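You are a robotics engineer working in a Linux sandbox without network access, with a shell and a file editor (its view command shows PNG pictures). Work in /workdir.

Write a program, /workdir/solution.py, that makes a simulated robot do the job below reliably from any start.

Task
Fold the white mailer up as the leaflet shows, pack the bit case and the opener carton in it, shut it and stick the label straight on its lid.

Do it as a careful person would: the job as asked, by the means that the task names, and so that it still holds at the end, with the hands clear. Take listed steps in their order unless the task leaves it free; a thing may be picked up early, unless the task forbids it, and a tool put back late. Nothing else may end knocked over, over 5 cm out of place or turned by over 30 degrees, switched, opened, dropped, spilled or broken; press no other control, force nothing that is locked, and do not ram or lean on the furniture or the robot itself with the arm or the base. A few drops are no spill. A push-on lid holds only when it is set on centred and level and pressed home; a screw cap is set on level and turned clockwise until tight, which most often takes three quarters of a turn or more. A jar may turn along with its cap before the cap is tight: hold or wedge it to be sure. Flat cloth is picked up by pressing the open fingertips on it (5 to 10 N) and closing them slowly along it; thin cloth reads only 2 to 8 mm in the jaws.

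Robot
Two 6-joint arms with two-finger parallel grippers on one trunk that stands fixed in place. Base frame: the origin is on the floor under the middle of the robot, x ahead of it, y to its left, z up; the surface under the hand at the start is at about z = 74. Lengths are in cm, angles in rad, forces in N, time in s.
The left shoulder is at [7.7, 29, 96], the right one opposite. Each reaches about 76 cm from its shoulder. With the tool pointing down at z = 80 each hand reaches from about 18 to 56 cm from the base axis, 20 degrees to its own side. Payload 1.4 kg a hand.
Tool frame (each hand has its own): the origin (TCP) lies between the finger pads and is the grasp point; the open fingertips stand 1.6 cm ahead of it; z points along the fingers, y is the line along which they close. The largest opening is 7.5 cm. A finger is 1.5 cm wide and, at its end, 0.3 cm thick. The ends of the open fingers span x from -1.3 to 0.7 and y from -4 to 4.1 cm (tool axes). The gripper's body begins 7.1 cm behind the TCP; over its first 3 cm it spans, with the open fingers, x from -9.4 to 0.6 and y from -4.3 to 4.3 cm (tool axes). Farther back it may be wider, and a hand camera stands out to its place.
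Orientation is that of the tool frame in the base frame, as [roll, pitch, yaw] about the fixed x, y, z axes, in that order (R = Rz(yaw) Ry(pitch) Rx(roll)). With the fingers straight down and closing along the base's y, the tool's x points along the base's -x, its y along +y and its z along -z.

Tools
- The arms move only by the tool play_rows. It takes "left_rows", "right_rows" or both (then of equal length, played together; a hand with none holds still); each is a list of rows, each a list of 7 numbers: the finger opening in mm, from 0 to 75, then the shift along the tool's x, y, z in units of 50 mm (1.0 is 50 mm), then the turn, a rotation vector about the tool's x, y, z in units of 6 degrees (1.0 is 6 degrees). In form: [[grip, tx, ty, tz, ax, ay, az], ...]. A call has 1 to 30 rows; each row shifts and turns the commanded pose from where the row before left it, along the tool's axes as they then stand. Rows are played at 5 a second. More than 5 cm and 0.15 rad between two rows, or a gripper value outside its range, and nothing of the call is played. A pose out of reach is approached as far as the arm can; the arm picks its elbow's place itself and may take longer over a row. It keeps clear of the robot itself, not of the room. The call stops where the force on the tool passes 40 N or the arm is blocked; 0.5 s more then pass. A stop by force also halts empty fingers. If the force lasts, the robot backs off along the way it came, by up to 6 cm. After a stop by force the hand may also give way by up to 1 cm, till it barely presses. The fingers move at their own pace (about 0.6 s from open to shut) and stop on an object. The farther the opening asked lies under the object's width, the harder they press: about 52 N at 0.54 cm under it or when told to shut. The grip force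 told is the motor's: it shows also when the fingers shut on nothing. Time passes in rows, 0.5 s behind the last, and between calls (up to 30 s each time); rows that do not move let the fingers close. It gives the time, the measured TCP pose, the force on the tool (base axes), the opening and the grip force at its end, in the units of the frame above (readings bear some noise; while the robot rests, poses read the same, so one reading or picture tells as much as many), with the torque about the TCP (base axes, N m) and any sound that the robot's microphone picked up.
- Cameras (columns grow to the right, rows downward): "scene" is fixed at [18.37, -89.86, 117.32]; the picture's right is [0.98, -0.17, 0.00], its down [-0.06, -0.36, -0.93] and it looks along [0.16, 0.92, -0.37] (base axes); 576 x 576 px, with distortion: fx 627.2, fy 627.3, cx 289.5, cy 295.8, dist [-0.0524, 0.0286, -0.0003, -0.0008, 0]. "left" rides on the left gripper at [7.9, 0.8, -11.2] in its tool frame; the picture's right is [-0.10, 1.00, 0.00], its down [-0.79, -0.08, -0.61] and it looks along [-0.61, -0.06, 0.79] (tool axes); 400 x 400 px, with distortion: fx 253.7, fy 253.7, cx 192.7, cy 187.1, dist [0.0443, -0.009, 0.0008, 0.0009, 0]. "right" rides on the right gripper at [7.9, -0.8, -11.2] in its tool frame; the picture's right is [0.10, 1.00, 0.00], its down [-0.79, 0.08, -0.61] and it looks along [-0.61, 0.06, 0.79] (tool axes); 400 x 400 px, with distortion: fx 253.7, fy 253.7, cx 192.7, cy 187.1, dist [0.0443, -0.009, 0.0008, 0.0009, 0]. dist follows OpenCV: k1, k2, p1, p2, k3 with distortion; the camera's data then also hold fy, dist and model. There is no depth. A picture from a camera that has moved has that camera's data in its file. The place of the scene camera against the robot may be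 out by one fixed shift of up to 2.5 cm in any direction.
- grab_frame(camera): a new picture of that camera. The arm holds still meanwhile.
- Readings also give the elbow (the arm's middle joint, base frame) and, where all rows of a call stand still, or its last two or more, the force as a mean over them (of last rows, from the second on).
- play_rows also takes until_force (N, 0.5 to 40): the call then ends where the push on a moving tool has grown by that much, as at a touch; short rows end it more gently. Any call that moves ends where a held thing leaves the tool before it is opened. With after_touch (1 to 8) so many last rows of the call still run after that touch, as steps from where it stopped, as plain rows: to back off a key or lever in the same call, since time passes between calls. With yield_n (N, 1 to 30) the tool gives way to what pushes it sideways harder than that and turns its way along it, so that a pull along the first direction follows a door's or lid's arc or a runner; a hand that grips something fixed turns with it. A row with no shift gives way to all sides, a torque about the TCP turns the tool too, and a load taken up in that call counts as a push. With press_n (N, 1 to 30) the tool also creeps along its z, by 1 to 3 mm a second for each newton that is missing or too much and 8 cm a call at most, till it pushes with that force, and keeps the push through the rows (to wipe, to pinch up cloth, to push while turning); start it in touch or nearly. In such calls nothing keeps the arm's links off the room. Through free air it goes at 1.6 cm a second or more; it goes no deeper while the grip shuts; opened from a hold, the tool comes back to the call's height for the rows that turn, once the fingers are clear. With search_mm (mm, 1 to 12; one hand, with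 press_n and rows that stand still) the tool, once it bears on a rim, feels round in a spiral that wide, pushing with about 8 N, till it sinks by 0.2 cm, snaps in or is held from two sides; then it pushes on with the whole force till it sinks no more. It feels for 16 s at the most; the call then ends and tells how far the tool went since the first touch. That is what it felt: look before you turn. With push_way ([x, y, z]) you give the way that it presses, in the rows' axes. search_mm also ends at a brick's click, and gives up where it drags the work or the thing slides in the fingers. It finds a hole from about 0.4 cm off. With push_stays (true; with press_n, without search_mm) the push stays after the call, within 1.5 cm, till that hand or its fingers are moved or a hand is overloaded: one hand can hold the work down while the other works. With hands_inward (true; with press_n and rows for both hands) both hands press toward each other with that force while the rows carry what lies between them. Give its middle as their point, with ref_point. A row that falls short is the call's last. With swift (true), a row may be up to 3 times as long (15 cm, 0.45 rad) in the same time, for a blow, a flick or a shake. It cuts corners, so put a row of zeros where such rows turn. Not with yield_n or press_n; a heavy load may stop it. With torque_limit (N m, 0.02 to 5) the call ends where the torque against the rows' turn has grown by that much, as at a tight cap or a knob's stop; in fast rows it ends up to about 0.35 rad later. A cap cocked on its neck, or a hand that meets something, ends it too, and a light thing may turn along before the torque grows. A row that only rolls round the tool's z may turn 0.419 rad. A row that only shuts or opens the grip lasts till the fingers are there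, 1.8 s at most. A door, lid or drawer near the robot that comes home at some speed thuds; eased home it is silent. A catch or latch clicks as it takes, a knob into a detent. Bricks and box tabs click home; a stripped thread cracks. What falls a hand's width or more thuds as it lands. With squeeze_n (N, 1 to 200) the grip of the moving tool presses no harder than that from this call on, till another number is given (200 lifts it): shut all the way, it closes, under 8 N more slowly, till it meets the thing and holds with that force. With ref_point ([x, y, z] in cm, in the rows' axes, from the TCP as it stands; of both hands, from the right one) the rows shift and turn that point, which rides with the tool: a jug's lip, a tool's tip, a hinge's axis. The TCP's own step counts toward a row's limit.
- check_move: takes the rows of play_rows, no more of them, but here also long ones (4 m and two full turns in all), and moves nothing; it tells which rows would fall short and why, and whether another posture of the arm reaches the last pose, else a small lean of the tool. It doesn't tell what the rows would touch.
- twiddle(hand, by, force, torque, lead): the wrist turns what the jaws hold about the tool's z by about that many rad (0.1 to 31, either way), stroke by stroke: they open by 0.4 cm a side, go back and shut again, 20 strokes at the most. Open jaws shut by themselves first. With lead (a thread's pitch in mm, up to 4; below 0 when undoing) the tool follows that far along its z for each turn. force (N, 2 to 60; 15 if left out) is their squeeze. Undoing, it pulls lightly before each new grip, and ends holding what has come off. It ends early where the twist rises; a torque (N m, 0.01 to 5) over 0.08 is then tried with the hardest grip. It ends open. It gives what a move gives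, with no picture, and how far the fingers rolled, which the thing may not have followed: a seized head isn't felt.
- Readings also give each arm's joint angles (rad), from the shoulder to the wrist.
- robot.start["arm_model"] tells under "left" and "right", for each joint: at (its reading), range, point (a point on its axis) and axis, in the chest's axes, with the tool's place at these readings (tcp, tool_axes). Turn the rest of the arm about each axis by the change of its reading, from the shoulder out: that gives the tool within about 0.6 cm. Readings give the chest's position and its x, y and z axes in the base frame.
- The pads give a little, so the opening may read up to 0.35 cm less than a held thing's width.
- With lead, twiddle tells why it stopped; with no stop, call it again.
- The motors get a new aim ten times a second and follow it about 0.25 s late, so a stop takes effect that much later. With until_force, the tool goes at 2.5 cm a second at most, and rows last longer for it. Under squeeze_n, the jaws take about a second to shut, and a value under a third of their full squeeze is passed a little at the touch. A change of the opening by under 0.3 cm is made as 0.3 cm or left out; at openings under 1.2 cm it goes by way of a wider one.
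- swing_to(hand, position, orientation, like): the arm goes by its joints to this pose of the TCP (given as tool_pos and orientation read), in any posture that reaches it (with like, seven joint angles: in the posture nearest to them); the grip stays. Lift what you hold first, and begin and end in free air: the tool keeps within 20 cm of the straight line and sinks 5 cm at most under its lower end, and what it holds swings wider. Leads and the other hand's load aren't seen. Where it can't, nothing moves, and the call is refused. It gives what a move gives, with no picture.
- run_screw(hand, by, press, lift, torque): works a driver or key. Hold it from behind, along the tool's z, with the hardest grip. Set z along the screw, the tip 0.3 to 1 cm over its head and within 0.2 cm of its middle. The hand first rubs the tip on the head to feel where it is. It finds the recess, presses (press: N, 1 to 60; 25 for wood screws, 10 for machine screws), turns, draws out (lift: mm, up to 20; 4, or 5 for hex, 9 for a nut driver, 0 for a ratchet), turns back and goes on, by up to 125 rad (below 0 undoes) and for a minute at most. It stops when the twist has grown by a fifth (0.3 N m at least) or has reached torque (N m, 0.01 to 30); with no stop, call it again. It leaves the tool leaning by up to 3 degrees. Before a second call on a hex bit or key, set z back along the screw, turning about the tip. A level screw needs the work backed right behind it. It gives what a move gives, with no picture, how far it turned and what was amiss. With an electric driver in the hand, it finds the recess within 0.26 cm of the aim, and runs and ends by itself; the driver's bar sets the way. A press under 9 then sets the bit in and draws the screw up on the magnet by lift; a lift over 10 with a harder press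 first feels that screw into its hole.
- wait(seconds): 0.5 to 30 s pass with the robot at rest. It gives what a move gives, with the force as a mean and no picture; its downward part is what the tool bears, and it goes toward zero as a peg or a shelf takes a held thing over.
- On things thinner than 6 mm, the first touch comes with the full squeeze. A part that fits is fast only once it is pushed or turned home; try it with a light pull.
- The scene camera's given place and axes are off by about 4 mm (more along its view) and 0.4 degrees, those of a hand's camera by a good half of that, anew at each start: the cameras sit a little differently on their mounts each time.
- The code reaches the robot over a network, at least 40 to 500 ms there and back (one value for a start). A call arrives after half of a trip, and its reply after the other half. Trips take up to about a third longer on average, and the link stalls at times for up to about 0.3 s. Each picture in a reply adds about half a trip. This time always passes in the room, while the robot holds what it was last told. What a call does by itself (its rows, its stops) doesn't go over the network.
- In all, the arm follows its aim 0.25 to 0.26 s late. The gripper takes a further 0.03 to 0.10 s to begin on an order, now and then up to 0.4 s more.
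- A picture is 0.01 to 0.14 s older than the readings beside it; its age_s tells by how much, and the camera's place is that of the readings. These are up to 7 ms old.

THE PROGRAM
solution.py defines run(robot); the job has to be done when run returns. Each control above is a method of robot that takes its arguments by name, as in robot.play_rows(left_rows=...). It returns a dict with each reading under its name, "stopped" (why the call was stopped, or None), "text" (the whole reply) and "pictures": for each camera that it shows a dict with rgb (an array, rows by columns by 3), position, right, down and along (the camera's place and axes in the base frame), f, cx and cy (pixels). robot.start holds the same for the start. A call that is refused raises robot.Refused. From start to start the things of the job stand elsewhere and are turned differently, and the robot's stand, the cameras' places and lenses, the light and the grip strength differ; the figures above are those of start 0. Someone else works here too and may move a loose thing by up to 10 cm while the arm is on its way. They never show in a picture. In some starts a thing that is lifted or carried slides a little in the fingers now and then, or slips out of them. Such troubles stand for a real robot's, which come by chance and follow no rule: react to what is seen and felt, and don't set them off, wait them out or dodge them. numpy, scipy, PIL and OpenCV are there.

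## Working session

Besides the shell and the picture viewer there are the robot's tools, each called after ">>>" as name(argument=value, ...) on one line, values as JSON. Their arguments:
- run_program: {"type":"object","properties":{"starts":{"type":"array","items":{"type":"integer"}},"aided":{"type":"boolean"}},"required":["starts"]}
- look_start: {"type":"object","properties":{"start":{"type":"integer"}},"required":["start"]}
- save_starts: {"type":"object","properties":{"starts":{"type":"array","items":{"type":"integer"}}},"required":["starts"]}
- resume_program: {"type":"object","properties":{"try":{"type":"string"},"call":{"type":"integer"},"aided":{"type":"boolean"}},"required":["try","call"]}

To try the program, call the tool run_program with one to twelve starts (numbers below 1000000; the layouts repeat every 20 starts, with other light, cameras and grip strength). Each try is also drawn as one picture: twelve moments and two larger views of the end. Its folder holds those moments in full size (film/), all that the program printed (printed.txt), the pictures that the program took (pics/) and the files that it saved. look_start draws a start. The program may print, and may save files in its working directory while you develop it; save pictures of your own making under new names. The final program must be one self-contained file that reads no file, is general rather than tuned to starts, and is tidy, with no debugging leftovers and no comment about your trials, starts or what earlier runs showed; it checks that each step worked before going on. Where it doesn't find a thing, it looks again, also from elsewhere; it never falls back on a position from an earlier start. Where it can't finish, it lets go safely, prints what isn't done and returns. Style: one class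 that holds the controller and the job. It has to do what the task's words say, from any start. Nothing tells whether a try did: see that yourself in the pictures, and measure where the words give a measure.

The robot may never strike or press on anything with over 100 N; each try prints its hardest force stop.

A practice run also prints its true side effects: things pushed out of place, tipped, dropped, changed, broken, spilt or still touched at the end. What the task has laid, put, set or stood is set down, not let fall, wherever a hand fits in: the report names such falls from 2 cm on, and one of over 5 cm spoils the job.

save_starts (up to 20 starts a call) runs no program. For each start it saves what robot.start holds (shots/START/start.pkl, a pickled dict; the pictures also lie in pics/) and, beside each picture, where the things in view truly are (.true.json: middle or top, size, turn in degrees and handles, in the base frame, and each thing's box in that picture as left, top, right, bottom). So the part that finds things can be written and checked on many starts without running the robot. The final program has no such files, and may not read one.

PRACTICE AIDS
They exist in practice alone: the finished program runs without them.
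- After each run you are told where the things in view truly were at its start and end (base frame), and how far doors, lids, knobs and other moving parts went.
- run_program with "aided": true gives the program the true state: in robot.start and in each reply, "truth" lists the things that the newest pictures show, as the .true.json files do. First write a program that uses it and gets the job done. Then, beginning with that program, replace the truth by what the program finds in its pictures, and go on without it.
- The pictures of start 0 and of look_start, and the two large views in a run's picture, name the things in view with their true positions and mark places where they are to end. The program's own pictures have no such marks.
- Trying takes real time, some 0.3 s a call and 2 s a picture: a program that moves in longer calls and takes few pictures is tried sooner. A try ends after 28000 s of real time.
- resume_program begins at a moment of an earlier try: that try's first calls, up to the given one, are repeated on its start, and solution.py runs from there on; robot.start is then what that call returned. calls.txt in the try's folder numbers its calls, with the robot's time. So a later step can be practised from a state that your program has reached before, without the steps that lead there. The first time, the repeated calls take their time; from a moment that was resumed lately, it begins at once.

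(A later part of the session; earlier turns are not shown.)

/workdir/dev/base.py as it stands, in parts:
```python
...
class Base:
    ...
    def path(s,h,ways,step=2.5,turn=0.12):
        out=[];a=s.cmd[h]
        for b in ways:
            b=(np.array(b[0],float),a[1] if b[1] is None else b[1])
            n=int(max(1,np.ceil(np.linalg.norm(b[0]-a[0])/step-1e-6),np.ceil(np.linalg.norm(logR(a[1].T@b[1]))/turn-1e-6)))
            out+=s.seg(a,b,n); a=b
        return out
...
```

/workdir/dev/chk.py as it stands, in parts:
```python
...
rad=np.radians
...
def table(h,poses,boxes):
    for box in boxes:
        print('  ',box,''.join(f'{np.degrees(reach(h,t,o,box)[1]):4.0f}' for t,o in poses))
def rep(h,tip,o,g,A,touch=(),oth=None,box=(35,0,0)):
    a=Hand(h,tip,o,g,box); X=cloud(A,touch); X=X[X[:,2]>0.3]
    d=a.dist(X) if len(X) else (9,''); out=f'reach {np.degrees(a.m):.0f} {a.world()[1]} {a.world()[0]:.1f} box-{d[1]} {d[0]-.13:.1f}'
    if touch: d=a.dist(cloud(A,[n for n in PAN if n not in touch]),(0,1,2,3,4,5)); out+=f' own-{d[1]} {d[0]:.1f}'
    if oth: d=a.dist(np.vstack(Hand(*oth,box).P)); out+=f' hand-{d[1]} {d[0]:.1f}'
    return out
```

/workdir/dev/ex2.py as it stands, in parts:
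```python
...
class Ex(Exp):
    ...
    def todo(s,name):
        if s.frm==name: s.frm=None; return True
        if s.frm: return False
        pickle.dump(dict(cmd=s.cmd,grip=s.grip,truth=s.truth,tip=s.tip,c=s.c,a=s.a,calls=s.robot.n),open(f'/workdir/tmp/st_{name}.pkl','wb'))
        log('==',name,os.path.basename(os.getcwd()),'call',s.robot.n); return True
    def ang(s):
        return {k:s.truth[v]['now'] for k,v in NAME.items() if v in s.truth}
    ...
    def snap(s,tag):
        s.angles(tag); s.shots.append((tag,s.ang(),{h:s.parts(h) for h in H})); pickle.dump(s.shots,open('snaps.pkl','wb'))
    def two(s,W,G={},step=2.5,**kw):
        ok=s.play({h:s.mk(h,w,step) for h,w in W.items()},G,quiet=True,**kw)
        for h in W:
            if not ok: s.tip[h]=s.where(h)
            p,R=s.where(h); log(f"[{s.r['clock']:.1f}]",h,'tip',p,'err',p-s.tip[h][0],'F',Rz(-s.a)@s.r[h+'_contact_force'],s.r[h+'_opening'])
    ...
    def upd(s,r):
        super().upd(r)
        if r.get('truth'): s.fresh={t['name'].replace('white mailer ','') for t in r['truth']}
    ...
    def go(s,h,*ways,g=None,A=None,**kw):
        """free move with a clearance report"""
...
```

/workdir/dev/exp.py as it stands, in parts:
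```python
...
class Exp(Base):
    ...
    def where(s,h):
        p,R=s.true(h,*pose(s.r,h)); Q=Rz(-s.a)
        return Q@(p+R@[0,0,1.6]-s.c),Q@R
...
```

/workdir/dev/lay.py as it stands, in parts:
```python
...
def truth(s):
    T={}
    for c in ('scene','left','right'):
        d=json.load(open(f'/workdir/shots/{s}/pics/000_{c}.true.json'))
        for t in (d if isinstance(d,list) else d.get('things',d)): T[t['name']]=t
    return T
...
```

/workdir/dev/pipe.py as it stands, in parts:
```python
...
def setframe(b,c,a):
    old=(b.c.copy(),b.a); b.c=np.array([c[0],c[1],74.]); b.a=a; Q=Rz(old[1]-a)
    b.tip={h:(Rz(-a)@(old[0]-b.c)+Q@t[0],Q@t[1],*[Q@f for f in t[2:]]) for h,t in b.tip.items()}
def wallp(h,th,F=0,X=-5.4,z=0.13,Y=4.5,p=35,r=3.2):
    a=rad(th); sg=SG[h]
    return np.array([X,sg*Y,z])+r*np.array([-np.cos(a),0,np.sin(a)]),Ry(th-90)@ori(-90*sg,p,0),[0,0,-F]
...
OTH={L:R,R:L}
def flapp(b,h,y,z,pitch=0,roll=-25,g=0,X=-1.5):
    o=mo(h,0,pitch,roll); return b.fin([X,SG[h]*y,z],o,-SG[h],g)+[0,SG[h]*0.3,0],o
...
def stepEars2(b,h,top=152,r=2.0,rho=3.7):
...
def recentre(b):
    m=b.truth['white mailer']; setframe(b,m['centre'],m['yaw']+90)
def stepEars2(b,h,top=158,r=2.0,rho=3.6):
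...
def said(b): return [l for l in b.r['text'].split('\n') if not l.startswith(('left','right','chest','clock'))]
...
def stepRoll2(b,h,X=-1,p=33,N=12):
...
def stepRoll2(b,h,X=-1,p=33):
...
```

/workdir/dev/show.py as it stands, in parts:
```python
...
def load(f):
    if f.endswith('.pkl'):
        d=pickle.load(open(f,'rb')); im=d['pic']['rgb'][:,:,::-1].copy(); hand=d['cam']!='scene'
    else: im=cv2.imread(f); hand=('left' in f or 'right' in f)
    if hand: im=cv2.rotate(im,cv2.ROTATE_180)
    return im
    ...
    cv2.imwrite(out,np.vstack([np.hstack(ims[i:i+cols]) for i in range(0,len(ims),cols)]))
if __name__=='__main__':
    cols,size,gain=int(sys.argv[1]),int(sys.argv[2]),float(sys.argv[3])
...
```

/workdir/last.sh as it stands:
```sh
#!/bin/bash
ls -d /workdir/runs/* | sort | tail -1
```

>>> resume_program(try="079_start11", call=85, aided=true)

```text
start 11: the program ran to its end; ended at 225 s after 16 calls; force stops 0; side effects: swap box front is still touched; picture: runs/081_start11/film.png
truly, at the start (base frame, cm): white mailer middle [37.8, 2.7, 74.1], turned -87.0 degrees; bit case middle [37.4, 34.9, 74.9], turned -164.0 degrees; white mailer inside top [38.2, 2.7, 74.3], turned -87.0 degrees; opener carton middle [54.1, 35.6, 74.9], turned -175.0 degrees; label middle [50.2, -30.5, 81.5], turned -74.0 degrees; white mailer left inner wall middle [36.9, 22.1, 74.1], turned to 0.0 degrees (shut 90.0, open 0.0); white mailer left wall top middle [37.0, 18.6, 74.1], turned to 0.0 degrees (shut 90.0, open 0.0); white mailer left outer wall middle [37.2, 15.1, 74.1], turned to -0.0 degrees (shut 90.0, open 0.0); white mailer left front ear middle [28.8, 13.6, 74.1], turned to -0.0 degrees (shut 90.0, open 0.0); white mailer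 left back ear middle [45.6, 14.4, 74.1], turned to 0.0 degrees (shut 90.0, open 0.0); white mailer left lid wing middle [54.2, 14.0, 74.1], turned to 0.0 degrees (shut 90.0, open 0.0); white mailer front wall middle [29.3, 2.3, 74.1], turned to 0.0 degrees (shut 90.0, open 0.0); white mailer back wall middle [46.3, 3.1, 74.1], turned to -0.0 degrees (shut 90.0, open 0.0); label feeder middle [54.3, -29.3, 77.7], turned -74.0 degrees; white mailer right inner wall middle [38.7, -16.7, 74.1], turned to 0.0 degrees (shut 90.0, open 0.0); white mailer lid middle [54.7, 3.5, 74.1], turned to -0.0 degrees (shut 90.0, open 0.0)
truly, at the end (base frame, cm): white mailer middle [41.0, 2.3, 74.2], turned -82.0 degrees; bit case middle [37.4, 34.9, 74.9], turned -164.0 degrees; white mailer inside top [41.4, 2.3, 74.3], turned -82.0 degrees; opener carton middle [54.1, 35.6, 74.9], turned -175.0 degrees; label middle [50.2, -30.5, 81.5], turned -74.0 degrees; white mailer front wall middle [35.6, 1.5, 77.3], turned to 89.4 degrees (shut 90.0, open 0.0); white mailer left wall top middle [39.7, 11.2, 80.5], turned to 81.1 degrees (shut 90.0, open 0.0); white mailer right front ear middle [36.0, -9.6, 77.1], turned to -29.9 degrees (shut 90.0, open 0.0); white mailer left inner wall middle [39.8, 10.8, 77.5], turned to 98.2 degrees (shut 90.0, open 0.0); white mailer left outer wall middle [39.7, 11.5, 77.3], turned to 89.6 degrees (shut 90.0, open 0.0); white mailer left front ear middle [36.7, 10.8, 77.2], turned to 89.5 degrees (shut 90.0, open 0.0); white mailer right outer wall middle [42.7, -10.1, 74.2], turned to 0.1 degrees (shut 90.0, open 0.0); white mailer left back ear middle [43.0, 11.7, 77.4], turned to 89.4 degrees (shut 90.0, open 0.0); white mailer left lid wing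 middle [48.1, 13.8, 85.0], turned to 15.0 degrees (shut 90.0, open 0.0); white mailer back wall middle [46.6, 3.1, 77.3], turned to 84.4 degrees (shut 90.0, open 0.0); white mailer right wall top middle [43.2, -13.6, 74.2], turned to 0.1 degrees (shut 90.0, open 0.0)
truly, parts that move: white mailer left inner wall turns from 90 (shut) to 0 (open) degrees: 0 at the start, 0 to 120 on the way, 98.2 at the end; white mailer left wall top turns from 90 (shut) to 0 (open) degrees: 0 at the start, 0 to 92.2 on the way, 81.1 at the end; white mailer left outer wall turns from 90 (shut) to 0 (open) degrees: -0 at the start, -0 to 90.4 on the way, 89.6 at the end; white mailer left front ear turns from 90 (shut) to 0 (open) degrees: -0 at the start, -0 to 90 on the way, 89.5 at the end; white mailer left back ear turns from 90 (shut) to 0 (open) degrees: 0 at the start, 0 to 90.2 on the way, 89.4 at the end; white mailer left lid wing turns from 90 (shut) to 0 (open) degrees: 0 at the start, 0 to 15 on the way, 15 at the end; white mailer front wall turns from 90 (shut) to 0 (open) degrees: 0 at the start, 0 to 89.7 on the way, 89.4 at the end; white mailer back wall turns from 90 (shut) to 0 (open) degrees: -0 at the start, -0 to 84.4 on the way, 84.4 at the end
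```

```bash
cd /workdir && grep -v ' tip \[' $(./last.sh)/log.txt | cut -c1-220
```

```text
    d front=90 back=82 Louter=90 Ltop=74 Linner=11 | box [0.  0.  0.1] 0 0
    r6.0 front=90 back=83 Louter=90 Ltop=82 Linner=13 | box [0.  0.  0.1] 0 0
    r5.1 front=90 back=84 Louter=90 Ltop=89 Linner=24 | box [0.  0.  0.1] 0 0
    r4.6 front=90 back=84 Louter=90 Ltop=91 Linner=35 | box [0.  0.  0.1] 0 0
    r3.8 front=90 back=84 Louter=90 Ltop=92 Linner=51 | box [0.  0.  0.1] 0 0
    r3.1 front=90 back=84 Louter=89 Ltop=89 Linner=66 | box [0.  0.  0.1] 0 0
== seat3 081_start11 call 93
    shut0.97 front=90 back=84 Louter=90 Ltop=69 Linner=111 | box [0.  0.  0.1] 0 0
[] [-2.8, 4.3, 6.1] [-0.55  8.82  2.84]
    roll0.99 front=90 back=84 Louter=90 Ltop=59 Linner=120 | box [ 0.1  -0.01  0.2 ] 0 1
[] [2.7, -9.5, 6.1] [-0.4   8.97  2.98]
    level0.85 front=90 back=84 Louter=90 Ltop=63 Linner=116 | box [0.11 0.09 0.1 ] 0 0
[] [-2.6, 2.8, 2.2] [-0.46  8.93  2.91]
    light0.87 front=89 back=84 Louter=90 Ltop=63 Linner=116 | box [0.11 0.09 0.1 ] 0 0
[] [1.6, -2.3, 4.6] [-0.48  8.91  2.91]
[220.2] left cmd [36.4  11.5  76.08] err [ 1.96 -0.26  1.36] rot [-0.5 -5.4  0.7] F [-2.6, 0.8, 18.3] open 0.92 ['heard: click, click']
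    down0.92 front=89 back=84 Louter=90 Ltop=82 Linner=98 | box [0.11 0.09 0.1 ] 0 0
['heard: click, click'] [-2.6, 0.8, 18.3] [-0.4   9.13  2.13]
    down0.92 front=89 back=84 Louter=90 Ltop=82 Linner=98 | box [0.11 0.09 0.1 ] 0 0
[] [-3.0, 1.7, 18.7] [-0.32  9.08  1.53]
    open front=89 back=84 Louter=90 Ltop=81 Linner=98 | box [0.11 0.09 0.2 ] 0 0
    up front=89 back=84 Louter=90 Ltop=81 Linner=98 | box [0.11 0.09 0.2 ] 0 0
== left3 081_start11 call 101
```

```bash
cd /workdir && cat >> dev/pipe.py <<'E'
def sidep(h,z=3,F=0,X=-1,p=33,y=9.0,r=0): return np.array([X,SG[h]*y,z]),Rx(SG[h]*r)@ori(0,p,0),[0,0,-F]
def stepSwap(b,to=(38,15),a=0):
    recentre(b)
    b.mv(L,sidep(L,9),g=35); b.mv(L,sidep(L)); b.mv(L,sidep(L),g=0); b.snap('pinched')
    W=lambda th,F=0,r=3.2:wallp(R,th,F,r=r)
    b.mv(R,W(90),g=30); b.mv(R,W(90,r=9),([-8,-16,14],ori(45,20,0)),free=True); b.snap('free')
    b.mv(L,sidep(L,4)); setframe(b,to,a); b.mv(L,sidep(L,4),sidep(L,3),sidep(L,3,12),step=2); b.snap('carried')
def stepScoop2(b,h):
    k=OTH[h]; F=lambda *a,**kw:flapp(b,h,*a,**kw); recentre(b); p=b.where(k)[0]
    S=lambda z,F=0:sidep(k,z,F,X=p[0])
    b.mv(k,S(3),S(6.5)); b.snap('lifted')
    b.go(h,F(24,9,0,-30),F(25,3,0,-50),F(24,1.0,0,-50),g=0)
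    b.mv(h,F(20.3,0.9,0,-50),step=1); b.snap('under')
    b.mv(k,S(3),S(3,15),step=1); b.snap('down')
    b.mv(h,F(19.8,1.8,0,-48),F(19,3,5,-42),F(17.8,4.8,18,-36),F(15.8,6.8,30,-30),step=1.2); b.snap('a')
    b.mv(h,F(13,8.7,33),step=1.2); b.snap('b')
def stepSeat(b,h,X=-1,p=33,N=14,z=2.4):
    Q=lambda y,z,r,F=0:sidep(h,z,F,X,p,y,r)
    S=lambda t:(b.snap(t+'%.2f'%b.r[h+'_opening']),log(said(b),b.r[h+'_contact_force'],b.where(h)[0]))
    b.mv(h,Q(8.6,z,5),g=0); S('shut')
    b.mv(h,Q(8.8,z,0),Q(9.0,z,-4),Q(9.0,z,0),step=0.1); S('level')
    b.mv(h,Q(9.0,z,0),squeeze_n=N)
    b.mv(h,Q(9.0,z-1,0,14),step=0.3); S('down')
    b.mv(h,Q(9,z,0),g=35,squeeze_n=200); b.snap('open'); b.d(h,[0,0,8]);  b.snap('up')
E
cat > solution.py <<'E'
import sys; sys.path.insert(0,'/workdir/dev')
from pipe import *
def run(robot):
    b=Ex(robot,11,'left3'); b.quiet=('Lfear','Lbear','Louter')
    b.todo('left3'); stepSwap(b)
    b.todo('ears4'); stepEars2(b,R)
    b.todo('scoop4'); stepScoop2(b,R)
    b.todo('half4'); stepRoll2(b,R)
    b.todo('seat4'); stepSeat(b,R); b.pic('scene')
    b.todo('right4')
E
```

```text
(no output)
```

>>> resume_program(try="081_start11", call=101, aided=true)

```text
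start 11: the program ran to its end; ended at 306 s after 37 calls; force stops 0; side effects: swap box left side is still touched; swap box left inner is still touched; picture: runs/082_start11/film.png
truly, at the start (base frame, cm): white mailer middle [37.8, 2.7, 74.1], turned -87.0 degrees; bit case middle [37.4, 34.9, 74.9], turned -164.0 degrees; white mailer inside top [38.2, 2.7, 74.3], turned -87.0 degrees; opener carton middle [54.1, 35.6, 74.9], turned -175.0 degrees; label middle [50.2, -30.5, 81.5], turned -74.0 degrees; white mailer left inner wall middle [36.9, 22.1, 74.1], turned to 0.0 degrees (shut 90.0, open 0.0); white mailer left wall top middle [37.0, 18.6, 74.1], turned to 0.0 degrees (shut 90.0, open 0.0); white mailer left outer wall middle [37.2, 15.1, 74.1], turned to -0.0 degrees (shut 90.0, open 0.0); white mailer left front ear middle [28.8, 13.6, 74.1], turned to -0.0 degrees (shut 90.0, open 0.0); white mailer left back ear middle [45.6, 14.4, 74.1], turned to 0.0 degrees (shut 90.0, open 0.0); white mailer left lid wing middle [54.2, 14.0, 74.1], turned to 0.0 degrees (shut 90.0, open 0.0); white mailer front wall middle [29.3, 2.3, 74.1], turned to 0.0 degrees (shut 90.0, open 0.0); white mailer back wall middle [46.3, 3.1, 74.1], turned to -0.0 degrees (shut 90.0, open 0.0); label feeder middle [54.3, -29.3, 77.7], turned -74.0 degrees; white mailer right inner wall middle [38.7, -16.7, 74.1], turned to 0.0 degrees (shut 90.0, open 0.0); white mailer lid middle [54.7, 3.5, 74.1], turned to -0.0 degrees (shut 90.0, open 0.0)
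truly, at the end (base frame, cm): white mailer middle [38.2, 15.8, 74.1], turned -90.0 degrees; bit case middle [37.4, 34.9, 74.9], turned -164.0 degrees; white mailer inside top [38.6, 15.8, 74.3], turned -90.0 degrees; opener carton middle [54.1, 35.6, 74.9], turned -175.0 degrees; label middle [50.2, -30.5, 81.5], turned -74.0 degrees; white mailer left front ear middle [34.9, 24.8, 77.3], turned to 89.6 degrees (shut 90.0, open 0.0); white mailer left wall top middle [38.1, 24.8, 80.5], turned to 81.4 degrees (shut 90.0, open 0.0); white mailer left inner wall middle [38.1, 24.5, 77.5], turned to 99.0 degrees (shut 90.0, open 0.0); white mailer left outer wall middle [38.1, 25.1, 77.3], turned to 90.1 degrees (shut 90.0, open 0.0); white mailer left back ear middle [41.4, 24.8, 77.4], turned to 89.6 degrees (shut 90.0, open 0.0); white mailer right wall top middle [38.2, 6.8, 80.5], turned to 81.5 degrees (shut 90.0, open 0.0); white mailer right front ear middle [35.1, 6.8, 77.3], turned to 89.4 degrees (shut 90.0, open 0.0); white mailer right inner wall middle [38.2, 7.2, 77.5], turned to 97.8 degrees (shut 90.0, open 0.0); white mailer right outer wall middle [38.2, 6.4, 77.3], turned to 89.6 degrees (shut 90.0, open 0.0); white mailer front wall middle [32.6, 15.8, 77.3], turned to 86.8 degrees (shut 90.0, open 0.0); white mailer right lid wing middle [47.3, 5.4, 84.7], turned to 0.0 degrees (shut 90.0, open 0.0)
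truly, parts that move: white mailer left inner wall turns from 90 (shut) to 0 (open) degrees: 0 at the start, 0 to 120 on the way, 99 at the end; white mailer left wall top turns from 90 (shut) to 0 (open) degrees: 0 at the start, 0 to 92.2 on the way, 81.4 at the end; white mailer left outer wall turns from 90 (shut) to 0 (open) degrees: -0 at the start, -0 to 90.4 on the way, 90.1 at the end; white mailer left front ear turns from 90 (shut) to 0 (open) degrees: -0 at the start, -0 to 90 on the way, 89.6 at the end; white mailer left back ear turns from 90 (shut) to 0 (open) degrees: 0 at the start, 0 to 90.2 on the way, 89.6 at the end; white mailer left lid wing turns from 90 (shut) to 0 (open) degrees: 0 at the start, 0 to 15 on the way, 15 at the end; white mailer front wall turns from 90 (shut) to 0 (open) degrees: 0 at the start, 0 to 89.7 on the way, 86.8 at the end; white mailer back wall turns from 90 (shut) to 0 (open) degrees: -0 at the start, -0 to 84.4 on the way, 84.4 at the end
```

```bash
cd /workdir && grep -v ' tip \[' $(./last.sh)/log.txt | cut -c1-220
```

```text
    pinched front=89 back=84 lid=-42? Lwing=15 Ltop=81 Linner=99 Rfear=-30 Rbear=-42? | box [0.  0.  0.2] 0 0
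    free front=89 back=84 lid=-30 Lwing=15 Ltop=81 Linner=99 Rfear=-30 Rbear=-42? | box [0.  0.  0.2] 0 0
    carried front=89 back=84 lid=-30 Lwing=15 Ltop=81 Linner=99 Rfear=-30 Rbear=-42? | box [0.  0.4 0.2] 1 0
== ears4 082_start11 call 108
    bear front=89 back=84 lid=-30? Lwing=15? Ltop=81 Linner=99 Rfear=-30? Rbear=154 | box [0.  0.  0.2] 0 0
    held front=89 back=84 lid=-30? Lwing=15? Ltop=81 Linner=99 Rfear=-30? Rbear=154 | box [0.  0.  0.2] 0 0
      rel front=89 back=84? lid=-30? Lwing=15? Ltop=81 Linner=99 Rfear=-30? Rbear=89 | box [0.  0.  0.2] 0 0
    fear front=89 back=84 lid=-30? Lwing=15? Ltop=81 Linner=99 Rfear=142 Rbear=89 | box [0.  0.  0.2] 0 0
    held front=89 back=84 lid=-30? Lwing=15? Ltop=81 Linner=99 Rfear=142 Rbear=89 | box [ 0.1 -0.   0.2] 0 0
      rel front=89 back=84? lid=-30? Lwing=15? Ltop=81 Linner=99 Rfear=83 Rbear=89 | box [ 0.1 -0.   0.2] 0 0
== scoop4 082_start11 call 117
    lifted front=89 back=84? lid=-30? Lwing=15? Ltop=81 Linner=99 Rfear=83 Rbear=89 | box [-0.59  0.31  3.2 ] 0 1
    under front=89 back=84 lid=-30? Lwing=15 Ltop=81 Linner=99 Rfear=83? Rbear=89? | box [-0.59  0.31  3.3 ] 0 1
    down front=89 back=84 lid=-30? Lwing=15 Ltop=81 Linner=99 Rfear=83? Rbear=89? Router=8 Rtop=4 Rinner=4 | box [-0.1  0.2  0.2] -1 0
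    a front=89 back=84? lid=-30? Lwing=15? Ltop=81 Linner=99 Rfear=83 Rbear=89 Router=26 Rtop=31 Rinner=13 | box [-0.1  0.2  0.2] -1 0
    b front=89 back=84? lid=-30? Lwing=15? Ltop=81 Linner=99 Rfear=86 Rbear=89 Router=52 Rtop=24 Rinner=7 | box [-0.1  0.2  0.2] -1 0
== half4 082_start11 call 123
    d front=89 back=84? lid=-30? Lwing=15? Ltop=81 Linner=99 Rfear=90 Rbear=90 Router=90 Rtop=74 Rinner=11 | box [0.  0.  0.1] 0 0
    r6.0 front=89 back=84? lid=-30? Lwing=15? Ltop=81 Linner=99 Rfear=90 Rbear=90 Router=90 Rtop=86 Rinner=10 | box [0.  0.  0.1] 0 0
    r5.2 front=89 back=84? lid=-30? Lwing=15? Ltop=81 Linner=99 Rfear=90 Rbear=90 Router=90 Rtop=93 Rinner=19 | box [0.  0.  0.1] 0 0
    r4.5 front=89 back=84? lid=-30? Lwing=15? Ltop=81 Linner=99 Rfear=90 Rbear=90 Router=90 Rtop=94 Rinner=32 | box [0.  0.  0.1] 0 0
    r3.9 front=89 back=84? lid=-30? Lwing=15? Ltop=81 Linner=99 Rfear=90 Rbear=90 Router=90 Rtop=94 Rinner=50 | box [0.  0.  0.1] 0 0
    r3.0 front=89 back=84? lid=-30? Lwing=15? Ltop=81 Linner=99 Rfear=90 Rbear=90 Router=90 Rtop=94 Rinner=60 | box [0.  0.  0.1] 0 0
== seat4 082_start11 call 131
    shut0.94 front=89 back=84? lid=-30? Lwing=15? Ltop=82 Linner=99 Rfear=90 Rbear=90 Router=90 Rtop=73 Rinner=107 | box [0.1 0.2 0.2] 1 0
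[] [1.9, -0.7, 5.9] [-0.61 -8.64  2.77]
    level0.85 front=89 back=84? lid=-30? Lwing=15? Ltop=81 Linner=99 Rfear=90 Rbear=90 Router=90 Rtop=70 Rinner=110 | box [0.1 0.2 0.1] 0 0
[] [-3.1, -3.7, 1.8] [-0.48 -8.76  2.65]
[302.6] right cmd [34.31  6.38 75.93] err [2.02 1.08 1.83] rot [ 1.9 -5.6 -0.4] F [-2.1, -0.7, 19.0] open 0.94 ['heard: click, click']
    down0.94 front=89 back=84? lid=-30? Lwing=15? Ltop=81 Linner=99 Rfear=90 Rbear=90 Router=90 Rtop=82 Rinner=99 | box [0.2 0.2 0.1] 0 0
['heard: click, click'] [-2.1, -0.7, 19.0] [-0.5  -8.91  1.51]
    open front=87 back=84? lid=-30? Lwing=15? Ltop=81 Linner=99 Rfear=89 Rbear=89 Router=90 Rtop=82 Rinner=98 | box [0.2 0.2 0.1] 0 0
    up front=87 back=84? lid=-30? Lwing=15? Ltop=81 Linner=99 Rfear=89 Rbear=89 Router=90 Rtop=82 Rinner=98 | box [0.2 0.2 0.1] 0 0
== right4 082_start11 call 138
```

```bash
cd /workdir && ls $(./last.sh) && python3 - <<'E'
import pickle,glob,cv2,numpy as np
d=sorted(glob.glob('runs/*'))[-1]
P=pickle.load(open(sorted(glob.glob(d+'/p*.pkl'))[-1],'rb'))
im=P['pic']['rgb'][:,:,::-1]
a=cv2.resize(im[180:420,200:440],None,fx=3,fy=3,interpolation=cv2.INTER_CUBIC)
cv2.imwrite('tmp/a.png',a)
for k in ('bit case','opener carton','label','label feeder','inside'): print(P['truth'].get(k))
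print([k for k in P['truth']])
E
cat dev/plan.py | head -70; cat dev/chk.py
```

```text
calls.pkl
calls.txt
film
film.png
log.txt
p01_scene.pkl
p02_scene.pkl
pics
printed.txt
snaps.pkl
solution.py
{'name': 'bit case', 'centre': [37.4, 34.9, 74.9], 'size': [10.0, 4.8, 1.9], 'yaw': -164.0, 'tilt': 0, 'foot_top_z': [74.0, 75.9]}
{'name': 'opener carton', 'centre': [54.1, 35.6, 74.9], 'size': [12.8, 4.2, 1.8], 'yaw': -175.0, 'tilt': 0, 'foot_top_z': [74.0, 75.8]}
{'name': 'label', 'centre': [50.2, -30.5, 81.5], 'size': [5.8, 8.0, 0.0], 'yaw': -74.0, 'tilt': 0, 'foot_top_z': [81.4, 81.6]}
{'name': 'label feeder', 'centre': [54.3, -29.3, 77.7], 'size': [12.0, 11.8, 7.5], 'yaw': -74.0, 'tilt': 0, 'foot_top_z': [74.0, 81.5]}
{'name': 'white mailer inside', 'top': [38.6, 15.8, 74.3], 'size': [14.2, 8.1], 'yaw': -90.0}
['white mailer', 'bit case', 'inside', 'opener carton', 'label', 'left inner wall', 'left wall top', 'left outer wall', 'left front ear', 'left back ear', 'left lid wing', 'front wall', 'back wall', 'label feeder', 'right inner wall', 'lid', 'tuck flap', 'right lid wing', 'right back ear', 'right outer wall', 'right front ear', 'right wall top']
from bm import *
from base import ori
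import itertools,functools
np.set_printoptions(suppress=True,precision=1,linewidth=200)
def surf(a,d=1.2):
    Hh=ConvexHull(a); out=[]
    for t in Hh.simplices:
        A,B,C=a[t]; n=int(max(np.linalg.norm(B-A),np.linalg.norm(C-A),np.linalg.norm(C-B))/d)+1
        out+=[A+(B-A)*i/n+(C-A)*j/n for i in range(n+1) for j in range(n+1-i)]
    out=np.array(out); _,k=np.unique(np.round(out/d*1.3),axis=0,return_index=True)
    return np.vstack([a,out[k]])
def eqs(a): return np.unique(ConvexHull(a).equations.round(4),axis=0)
@functools.lru_cache(None)
def local(h,g):
    R=DOWN; p=np.array([30,20.*SG[h],85]); P=hand(h,p,R,g/10); q=aik(h,p,R)[0]; Fr=fr(h,q,p,R)
    L=[(a-Fr[k][1])@Fr[k][0] for a,k in zip(P,KK)]
    return [eqs(a) for a in L],[surf(a) for a in L]
KK=[0]*10+[1,1,1,2]
def fr(h,q,p,R):
    _,_,P,A=afk(h,q,True); s=SG[h]
    d=P[3]-P[2]; d/=np.linalg.norm(d)
    return [(R,p),(np.c_[A[4]*s,A[3],np.cross(A[4]*s,A[3])],P[4]),(np.c_[d,A[3],np.cross(d,A[3])],P[2])]
class Hand:
    def __init__(s,h,tip,o,g,box):
        Q=Rz(box[2]); s.c=np.array([box[0],box[1],74.]); s.Q=Q; R=Q@o; p=s.c+Q@np.array(tip,float)-R@[0,0,1.6]
        s.q,s.m=aik(h,p,R); s.E,s.S=local(h,g); s.F=[(Q.T@a,Q.T@(b-s.c)) for a,b in fr(h,s.q,p,R)]
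        s.P=[a@s.F[k][0].T+s.F[k][1] for a,k in zip(s.S,KK)]
    def dist(s,X,skip=()):
        Y=[(X-t)@R for R,t in s.F]
        return min(((Y[k]@e[:,:3].T+e[:,3]).max(1).min(),PN[i]) for i,(e,k) in enumerate(zip(s.E,KK)) if i not in skip)
    def world(s,feeder=None):
        B=np.vstack([s.P[i] for i in range(6,14)]); W=np.vstack(s.P[:13])@s.Q.T+s.c
        out=[(np.maximum(16-0+0*W[:,0],0).max()*0+np.maximum(W[:,0]-16,W[:,2]-86.5).min()+0.8,'plate'),(B[:,2].min(),'table')]
        A=np.vstack(s.P)
        if feeder is not None: out.append((np.maximum(np.maximum(A[:,1]-feeder[1],feeder[0]-A[:,0]),A[:,2]-7.5).min(),'feeder'))
        return min(out)
def cloud(A,skip=()):
    F=frames(A); return np.vstack([DENSE[n][::2]@F[n][0].T+F[n][1] for n in PAN if n not in skip])
BOXES=[(35,-9,0),(35,4,0)]
def rate(h,cases,o,g=0,boxes=BOXES,feeder=None,cap=9):
    """cases: (tip,A,touched panels,other hand (h,tip,o,g) or None)"""
    out=[]
    for box in boxes:
        for tip,A,touch,oth in cases:
            a=Hand(h,tip,o,g,box); out.append((a.m*10,'reach'))
            if a.m<0: return out[-1]
            out.append(a.world(feeder))
            if out[-1][0]<cap-9: return out[-1]
            key=(tuple(A.items()),touch)
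            if key not in CL: CL[key]=(cloud(A,touch),cloud(A,[n for n in PAN if n not in touch]) if touch else None)
            X,T=CL[key]; d=a.dist(X[X[:,2]>0.3]) if (X[:,2]>0.3).any() else (9,''); out.append((d[0]-0.13,'box-'+d[1]))
            if T is not None: d=a.dist(T,(0,1,3,4)); out.append((d[0]+0.5,'own-'+d[1]))
            if oth:
                k=(oth[0],tuple(oth[1]),oth[2].tobytes(),oth[3],box)
                if k not in CL: CL[k]=np.vstack(Hand(*oth,box).P)
                d=a.dist(CL[k]); out.append((d[0]-1,'hand-'+d[1]))
    return min(out)
CL={}
def search(h,cases,Y=range(-150,151,30),P=range(-30,46,15),Rr=range(-60,61,15),n=6,**kw):
    res=[]
    for y,p,r in itertools.product(Y,P,Rr):
        res.append((*rate(h,cases,ori(y,p,r),**kw),(y,p,r)))
    res.sort(key=lambda t:-t[0])
    print('  '.join(f'{t[2]} {t[0]:.1f} {t[1]};' for t in res[:n])); return res
def draw(items,f='/workdir/tmp/a.png',box=(35,-3,0)):
    rows=[]
    for A,hs in items:
        ob=[(p,(235,235,235)) for p in panels(A).values()]
        for h,tip,o,g in hs:
            Q=Rz(box[2]); c=np.array([box[0],box[1],74.]); R=Q@o
from plan import *
rad=np.radians
def reach(h,tip,o,box):
    Q=Rz(box[2]); R_=Q@o; p=np.array([box[0],box[1],74.])+Q@np.array(tip,float)-R_@[0,0,1.6]
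    return aik(h,p,R_)
def fin(p,R_,side,g): return np.array(p,float)-R_@[0,side*g/20,0]
def table(h,poses,boxes):
    for box in boxes:
        print('  ',box,''.join(f'{np.degrees(reach(h,t,o,box)[1]):4.0f}' for t,o in poses))
def rep(h,tip,o,g,A,touch=(),oth=None,box=(35,0,0)):
    a=Hand(h,tip,o,g,box); X=cloud(A,touch); X=X[X[:,2]>0.3]
    d=a.dist(X) if len(X) else (9,''); out=f'reach {np.degrees(a.m):.0f} {a.world()[1]} {a.world()[0]:.1f} box-{d[1]} {d[0]-.13:.1f}'
    if touch: d=a.dist(cloud(A,[n for n in PAN if n not in touch]),(0,1,2,3,4,5)); out+=f' own-{d[1]} {d[0]:.1f}'
    if oth: d=a.dist(np.vstack(Hand(*oth,box).P)); out+=f' hand-{d[1]} {d[0]:.1f}'
    return out
```

View /workdir/tmp/a.png

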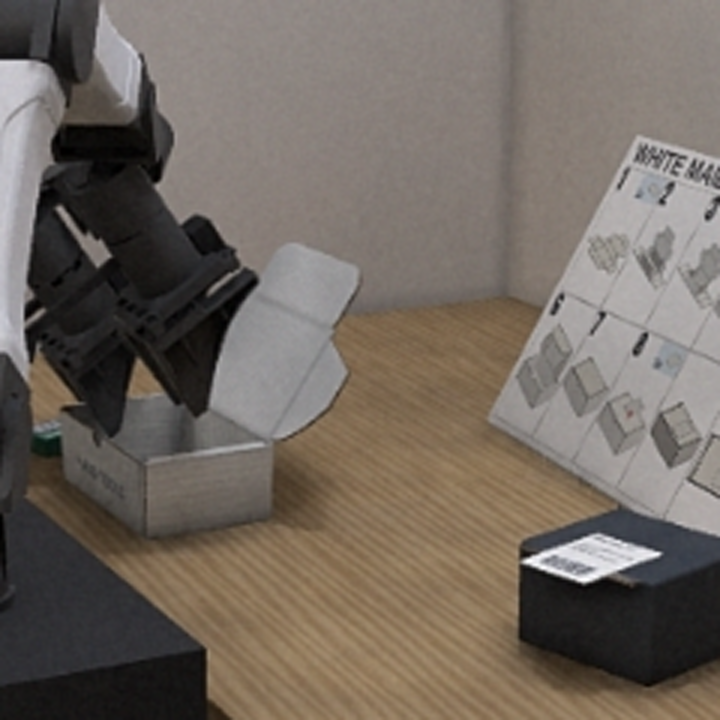

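```bash
cd /workdir && cat > dev/endg.py <<'E'
from chk import *
L,R='left','right'
def lidf(e,bw=84):
    return np.array([5.4+6.32*np.cos(rad(bw)),0,0.13+6.32*np.sin(rad(bw))]),np.array([np.cos(rad(e)),0,np.sin(rad(e))]),np.array([-np.sin(rad(e)),0,np.cos(rad(e))])
def wingp(h,e,phi,d=1.8,s=6.0,p=0,dY=0):
    sg=SG[h]; H0,S,N=lidf(e)
    return H0+s*S+[0,sg*(8.15+dY+d*np.cos(rad(phi))),0]+N*d*np.sin(rad(phi)),Ry(-e)@Rx(sg*(phi-90))@ori(0,p,0)
def squeezep(h,e,Y,n1,n0=-0.5,s=6.0,p=50):
    sg=SG[h]; H0,S,N=lidf(e)
    return (H0+s*S+[0,sg*Y,0]+N*(n1+n0)/2,Ry(90-e)@ori(-90*sg,p,0)),10*(n1-n0)
if __name__=='__main__':
    B=[(34,4,0),(36,4,0),(38,4,0),(40,4,0)]
    for p in (-20,-10,0):
        print('wrench p',p)
        for h in (L,R): table(h,[wingp(h,e,f,p=p) for e in (54,65) for f in (30,60,90,125)],B[::2])
    for p in (40,55,70,85):
        print('squeeze p',p)
        for h in (L,R): table(h,[squeezep(h,e,Y,3,p=p)[0] for e in (54,65,75) for Y in (14,4.5)],B[::2])
    A=dict(front=87,back=84,lid=-30,**{k+n:90 for k in 'LR' for n in ('fear','bear','outer','top','inner')})
    for p in (-10,0):
      for f,f2 in ((30,30),(60,40),(90,40),(125,40),(85,85)):
        print(p,f,rep(L,*wingp(L,54,f,p=p),0,{**A,'Lwing':f,'Rwing':f2},('Lwing',),(R,*wingp(R,54,f2,p=p),0),(36,4,0)))
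    for p in (55,70):
      for Y,n,w in ((12,3.3,65),(6,2.8,127),(4.6,1.3,160)):
        t,g=squeezep(L,54,Y,n,p=p); print(p,Y,rep(L,*t,int(g),{**A,'Lwing':w,'Rwing':w},('Lwing','lid'),(R,*squeezep(R,54,Y,n,p=p)[0],int(g)),(36,4,0)))
E
cd dev && python endg.py
```

```text
wrench p -20
   (34, 4, 0)   35  50  58  25  36  36  45  35
   (38, 4, 0)   35  60  67  24  36  45  52  37
   (34, 4, 0)   41  57  61   5  45  44  58  15
   (38, 4, 0)   40  66  60  -6  43  52  60  15
wrench p -10
   (34, 4, 0)   31  38  48  33  31  26  35  28
   (38, 4, 0)   31  47  56  35  31  34  42  28
   (34, 4, 0)   40  45  59  12  38  33  50  18
   (38, 4, 0)   39  54  61  10  41  42  53  21
wrench p 0
   (34, 4, 0)   29  27  37  27  28  17  26  18
   (38, 4, 0)   29  36  45  27  29  25  33  19
   (34, 4, 0)   38  35  52  17  24  25  41  18
   (38, 4, 0)   39  43  55  20  30  33  47  18
squeeze p 40
   (34, 4, 0)  -16  -9   4  14  20  31
   (38, 4, 0)  -32 -26  -6   2  14  23
   (34, 4, 0)  -10 -15  13  19  30  37
   (38, 4, 0)  -25 -33   1   2  22  28
squeeze p 55
   (34, 4, 0)  -11   7   6  26  20  32
   (38, 4, 0)  -33 -10  -3  17  14  32
   (34, 4, 0)    4  23  23  30  32  34
   (38, 4, 0)  -13  -1  14  30  32  33
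squeeze p 70
   (34, 4, 0)  -11  15   2  16  14  18
   (38, 4, 0)  -23  12  -5  16   9  17
   (34, 4, 0)   15  15  16  19  17  22
   (38, 4, 0)    6  15  16  18  17  21
squeeze p 85
   (34, 4, 0)  -26   3 -20   4 -22   5
   (38, 4, 0)  -37   2 -28   3 -21   4
   (34, 4, 0)    2  12   3  14   3  15
   (38, 4, 0)    2  11   3  12   3  14
-10 30 reach 31 table 8.9 box-tip 1.5 own-body 4.9 hand-tip 16.2
-10 60 reach 43 table 12.6 box-tip 1.5 own-body 4.9 hand-body 15.6
-10 90 reach 51 plate 12.0 box-tip 1.5 own-body 4.9 hand-body 13.1
-10 125 reach 34 table 12.6 box-tip 0.9 own-body 4.9 hand-j5 2.4
-10 85 reach 49 plate 12.0 box-tip 1.5 own-body 4.9 hand-brk 6.6
0 30 reach 29 table 6.7 box-tip 1.7 own-body 5.1 hand-tip 16.6
0 60 reach 32 table 10.1 box-tip 1.7 own-body 5.1 hand-fin 15.8
0 90 reach 41 plate 11.5 box-tip 1.7 own-body 5.1 hand-body 13.2
0 125 reach 27 table 10.1 box-tip 0.9 own-body 5.1 hand-j5 2.6
0 85 reach 38 plate 11.6 box-tip 1.7 own-body 5.1 hand-brk 6.8
55 12 reach -14 table 10.2 box-tip 4.8 own-body 8.9 hand-body 22.0
55 6 reach -3 table 10.1 box-fin 0.4 own-body 4.6 hand-tip 10.8
55 4.6 reach -2 table 9.7 box-fin 0.4 own-body 3.4 hand-tip 8.1
70 12 reach -10 table 7.1 box-tip 4.5 own-body 9.6 hand-tip 22.2
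70 6 reach 12 table 6.9 box-mid 0.4 own-body 5.3 hand-tip 10.9
70 4.6 reach 15 table 6.5 box-fin 0.4 own-body 4.0 hand-tip 8.3
```

```bash
cd /workdir/dev && python - <<'E'
from endg import *
def sq(h,e,Y,n1,n0=-0.5,s=6.0,p=50,f=0):
    (t,o),g=squeezep(h,e,Y,n1,n0,s,p); return t,Ry(90-e)@Rz(SG[h]*f)@ori(-90*SG[h],p,0)
for p in (45,60,75):
  for f in (0,15,30):
    print(p,f)
    for h in (L,R): table(h,[sq(h,e,Y,3,p=p,f=f) for e in (52,60,68) for Y in (13,4.5)],[(32,0,0),(35,0,0)])
E
```

```text
45 0
   (32, 0, 0)   -6   3   8  19  21  32
   (35, 0, 0)  -17 -13   1  10  15  26
   (32, 0, 0)   -6   3   8  19  21  32
   (35, 0, 0)  -17 -13   1  10  15  26
45 15
   (32, 0, 0)   14  24  27  37  38  46
   (35, 0, 0)    7  15  21  30  34  43
   (32, 0, 0)   14  24  27  37  38  46
   (35, 0, 0)    7  15  21  30  34  43
45 30
   (32, 0, 0)   28  35  40  47  51  57
   (35, 0, 0)   23  29  36  42  48  54
   (32, 0, 0)   28  35  40  47  51  57
   (35, 0, 0)   23  29  36  42  48  54
60 0
   (32, 0, 0)    2  22  14  24  26  26
   (35, 0, 0)   -6  16   8  24  21  26
   (32, 0, 0)    2  22  14  24  26  26
   (35, 0, 0)   -6  16   8  24  21  26
60 15
   (32, 0, 0)   30  31  31  34  32  37
   (35, 0, 0)   27  31  31  33  32  36
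   (32, 0, 0)   30  31  31  34  32  37
   (35, 0, 0)   27  31  31  33  32  36
60 30
   (32, 0, 0)   40  44  42  47  43  51
   (35, 0, 0)   40  44  41  47  43  50
   (32, 0, 0)   40  44  42  47  43  51
   (35, 0, 0)   40  44  41  47  43  50
75 0
   (32, 0, 0)    7  10  13  12  13  14
   (35, 0, 0)    0  10  12  12  13  14
   (32, 0, 0)    7  10  13  12  13  14
   (35, 0, 0)    0  10  12  12  13  14
75 15
   (32, 0, 0)   19  25  20  27  20  29
   (35, 0, 0)   19  24  20  26  20  28
   (32, 0, 0)   19  25  20  27  20  29
   (35, 0, 0)   19  24  20  26  20  28
75 30
   (32, 0, 0)   33  42  34  43  34  36
   (35, 0, 0)   33  41  34  43  35  43
   (32, 0, 0)   33  42  34  43  34  36
   (35, 0, 0)   33  41  34  43  35  43
```

```bash
cd /workdir && cat >> dev/pipe.py <<'E'
from endg import lidf,wingp
def stepCentre(b,to=(35,0),a=0):
    b.mv(R,([-3,-30,16],ori(30,15,0)),free=True)
    recentre(b); X=b.where(L)[0][0]
    b.mv(L,sidep(L,3,X=X),sidep(L,4,X=X)); setframe(b,to,a); b.mv(L,sidep(L,4,X=X),sidep(L,3,X=X),step=2); b.mv(L,sidep(L,3,X=X),g=35); b.mv(L,sidep(L,11,X=X),free=True); b.snap('centred')
def stepPack(b,name,z,N,X=0.3):
    t=b.truth[name]; p=Rz(-b.a)@(np.array(t['centre'])-b.c); y=(t['yaw']-b.a+130)%180-130; o=ori(y,15,0); g=t['size'][1]*10
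    at=lambda z:(np.array([p[0],p[1],z]),o)
    b.mv(L,(b.tip[L][0]+[0,4,2],None),at(10),at(4),g=75,free=True,step=4); b.mv(L,at(0.6),step=1); b.mv(L,at(0.6),g=0,squeeze_n=N); log('held',b.r['left_opening'],b.r['left_finger_force'])
    recentre(b); o2=ori(-90,15,0); w=b.r['left_opening']
    b.mv(L,(b.tip[L][0]+[0,0,10],None),([X,12,11],o2),([X,0,10],o2),step=3); b.mv(L,([X,0,z+0.55],o2),step=1.2)
    b.mv(L,([X,0,z+0.55],o2),g=w*10+10,squeeze_n=200); b.mv(L,([X,0,10],o2),free=True); log(name,Rz(-b.a)@(np.array(b.truth[name]['centre'])-b.c),b.truth[name]['yaw']-b.a,b.truth[name]['tilt'])
def sqp(h,e,Y,n,g=None,s=5.2,p=60,f=15):
    sg=SG[h]; H0,S,N=lidf(e); o=Ry(90-e)@Rz(sg*f)@ori(-90*sg,p,0)
    if g is None: g=10*((8.15-Y)*np.sin(rad(f))+(n+0.2)*np.cos(rad(f)))
    return (H0+s*S+[0,sg*Y,0]+N*n-g/20*(N*np.cos(rad(f))-[0,sg*np.sin(rad(f)),0]),o),g
def stepWings(b):
    recentre(b); A=b.ang(); e=A['back']+A['lid']; W=lambda h,f,**k:wingp(h,e,f,p=-10,**k)
    up=lambda w,z:(w[0]+[0,0,z],w[1])
    b.two({L:[([-2,14,14],ori(-30,20,0)),up(W(L,28,dY=9),2),W(L,28,dY=5)],R:[([-2,-24,16],ori(30,20,0)),up(W(R,28,dY=9),2),W(R,28,dY=5)]},{L:75,R:75}); b.snap('ready')
    b.two({h:[W(h,28),W(h,35)] for h in H},step=1.2); b.snap('astride')
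    b.two({h:[W(h,35)] for h in H},{L:0,R:0}); b.snap('pinched')
    b.two({L:[W(L,f) for f in np.linspace(45,125,9)],R:[W(R,40)]}); b.snap('L125'); b.upd(b.robot.wait(seconds=3))
    b.two({L:[W(L,f) for f in np.linspace(115,45,8)],R:[W(R,f) for f in np.linspace(40,110,8)]+[W(R,125)]}); b.snap('R125'); b.upd(b.robot.wait(seconds=3))
    b.two({L:[W(L,65)],R:[W(R,f) for f in np.linspace(115,65,6)]}); b.two({h:[W(h,65)] for h in H},{L:30,R:30})
    b.two({h:[W(h,65,d=8)] for h in H}); b.snap('wrenched'); b.pic('scene')
def stepSqueeze(b):
    recentre(b); A=b.ang(); e=A['back']+A['lid']
    b.two({h:[(wingp(h,e,50,d=10,p=-10)[0],None),sqp(h,e,15,3.6,g=50)[0]] for h in H},{L:50,R:50}); b.snap('ready')
    b.two({h:[sqp(h,e,8.5,3.6,g=50)[0]] for h in H},step=1); b.snap('in')
    for Y,n in ((7,3.5),(5.8,2.8),(5,2),(4.6,1.3)):
        g=sqp(L,e,Y,n)[1]; b.two({h:[sqp(h,e,Y,n)[0]] for h in H},{L:g,R:g},step=0.5); b.snap('sq')
    b.upd(b.robot.wait(seconds=5))
    b.two({h:[sqp(h,e,5.8,2.8,g=50)[0],sqp(h,e,8,3.6,g=50)[0],sqp(h,e,14,3.6,g=50)[0]] for h in H},{L:50,R:50},step=1.2); b.snap('rel'); b.pic('scene')
E
cat > solution.py <<'E'
import sys; sys.path.insert(0,'/workdir/dev')
from pipe import *
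def run(robot):
    b=Ex(robot,11,'right4'); b.quiet=[k+n for k in 'LR' for n in ('fear','bear','outer','inner','top')]
    b.todo('right4'); stepCentre(b)
    stepPack(b,'bit case',0.26,20); stepPack(b,'opener carton',2.16,10)
    b.todo('packed4'); stepWings(b)
    b.todo('wrenched4'); stepSqueeze(b)
    b.todo('wings4')
E
```

```text
(no output)
```

>>> resume_program(try="082_start11", call=138, aided=true)

```text
start 11: the program crashed; ended at 333 s after 12 calls; force stops 0; side effects: none; picture: runs/083_start11/film.png
truly, at the start (base frame, cm): white mailer middle [37.8, 2.7, 74.1], turned -87.0 degrees; bit case middle [37.4, 34.9, 74.9], turned -164.0 degrees; white mailer inside top [38.2, 2.7, 74.3], turned -87.0 degrees; opener carton middle [54.1, 35.6, 74.9], turned -175.0 degrees; label middle [50.2, -30.5, 81.5], turned -74.0 degrees; white mailer left inner wall middle [36.9, 22.1, 74.1], turned to 0.0 degrees (shut 90.0, open 0.0); white mailer left wall top middle [37.0, 18.6, 74.1], turned to 0.0 degrees (shut 90.0, open 0.0); white mailer left outer wall middle [37.2, 15.1, 74.1], turned to -0.0 degrees (shut 90.0, open 0.0); white mailer left front ear middle [28.8, 13.6, 74.1], turned to -0.0 degrees (shut 90.0, open 0.0); white mailer left back ear middle [45.6, 14.4, 74.1], turned to 0.0 degrees (shut 90.0, open 0.0); white mailer left lid wing middle [54.2, 14.0, 74.1], turned to 0.0 degrees (shut 90.0, open 0.0); white mailer front wall middle [29.3, 2.3, 74.1], turned to 0.0 degrees (shut 90.0, open 0.0); white mailer back wall middle [46.3, 3.1, 74.1], turned to -0.0 degrees (shut 90.0, open 0.0); label feeder middle [54.3, -29.3, 77.7], turned -74.0 degrees; white mailer right inner wall middle [38.7, -16.7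, 74.1], turned to 0.0 degrees (shut 90.0, open 0.0); white mailer lid middle [54.7, 3.5, 74.1], turned to -0.0 degrees (shut 90.0, open 0.0)
truly, at the end (base frame, cm): white mailer middle [34.8, -0.1, 74.1], turned -91.0 degrees; bit case middle [34.5, 0.1, 75.2], turned 89.0 degrees; white mailer inside top [35.2, -0.1, 74.3], turned -91.0 degrees; opener carton middle [54.1, 35.6, 74.9], turned -175.0 degrees; label middle [50.2, -30.5, 81.5], turned -74.0 degrees; white mailer front wall middle [29.3, 0.0, 77.3], turned to 86.8 degrees (shut 90.0, open 0.0); white mailer back wall middle [40.5, -0.2, 77.3], turned to 84.9 degrees (shut 90.0, open 0.0); white mailer left inner wall middle [34.9, 8.5, 77.5], turned to 99.0 degrees (shut 90.0, open 0.0); white mailer left wall top middle [34.9, 8.9, 80.5], turned to 80.2 degrees (shut 90.0, open 0.0); white mailer left outer wall middle [34.9, 9.3, 77.3], turned to 89.6 degrees (shut 90.0, open 0.0); white mailer left front ear middle [31.7, 8.9, 77.3], turned to 89.5 degrees (shut 90.0, open 0.0); white mailer right inner wall middle [34.8, -8.7, 77.5], turned to 97.8 degrees (shut 90.0, open 0.0); white mailer left back ear middle [38.2, 8.9, 77.4], turned to 89.4 degrees (shut 90.0, open 0.0); white mailer right wall top middle [34.8, -9.1, 80.5], turned to 81.5 degrees (shut 90.0, open 0.0); white mailer right outer wall middle [34.8, -9.5, 77.3], turned to 89.6 degrees (shut 90.0, open 0.0); white mailer right front ear middle [31.6, -9.1, 77.3], turned to 89.4 degrees (shut 90.0, open 0.0)
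truly, parts that move: white mailer left inner wall turns from 90 (shut) to 0 (open) degrees: 0 at the start, 0 to 99.1 on the way, 99 at the end; white mailer left wall top turns from 90 (shut) to 0 (open) degrees: 0 at the start, 0 to 81.5 on the way, 80.2 at the end; white mailer left outer wall turns from 90 (shut) to 0 (open) degrees: -0 at the start, -0 to 90.2 on the way, 89.6 at the end; white mailer left front ear turns from 90 (shut) to 0 (open) degrees: -0 at the start, -0 to 89.7 on the way, 89.5 at the end; white mailer left back ear turns from 90 (shut) to 0 (open) degrees: 0 at the start, 0 to 89.7 on the way, 89.4 at the end; white mailer left lid wing turns from 90 (shut) to 0 (open) degrees: 0 at the start, 0 to 15 on the way, 15 at the end; white mailer front wall turns from 90 (shut) to 0 (open) degrees: 0 at the start, 0 to 89.4 on the way, 86.8 at the end; white mailer back wall turns from 90 (shut) to 0 (open) degrees: -0 at the start, -0 to 84.9 on the way, 84.9 at the end
Traceback (most recent call last):
  File "solution.py", line 6, in run
    stepPack(b,'bit case',0.26,20); stepPack(b,'opener carton',2.16,10)
    ~~~~~~~~^^^^^^^^^^^^^^^^^^^^^^
  File "/workdir/dev/pipe.py", line 369, in stepPack
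    b.mv(L,([X,0,z+0.55],o2),g=w*10+10,squeeze_n=200); b.mv(L,([X,0,10],o2),free=True); log(name,Rz(-b.a)@(np.array(b.truth[name]['centre'])-b.c),b.truth[name]['yaw']-b.a,b.truth[name]['tilt'])
                                                       ~~~~^^^^^^^^^^^^^^^^^^^^^^^^^^^
  File "/workdir/dev/exp.py", line 53, in mv
    if not ok and not s.lenient: raise Halt()
                                 ^^^^^^^^^^^^
exp.Halt
```

```bash
cd /workdir && grep -v ' tip \[' $(./last.sh)/log.txt | cut -c1-220
```

```text
    centred front=87 back=85 lid=-30 Lwing=15 | box [-0.2 -0.1  0.1] -1 0
held 4.76 16.6
[333.2] left cmd [35.   0.8 86. ] err [-0.4 -0.2 -6.4] rot [-0.2  0.2 -0.3] F [3.6, -4.7, -2.1] open 5.77 ['left hand out of reach: row 2 (row 2: the arm would meet the other arm; short by 1.8 cm and 0.0 rad)']
```

```bash
cd /workdir && sed -i 's/b.mv(R,(\[-3,-30,16\],ori(30,15,0)),free=True)/b.mv(R,([-5,-42,16],ori(30,15,0)),free=True,step=4)/' dev/pipe.py
```

```text
(no output)
```

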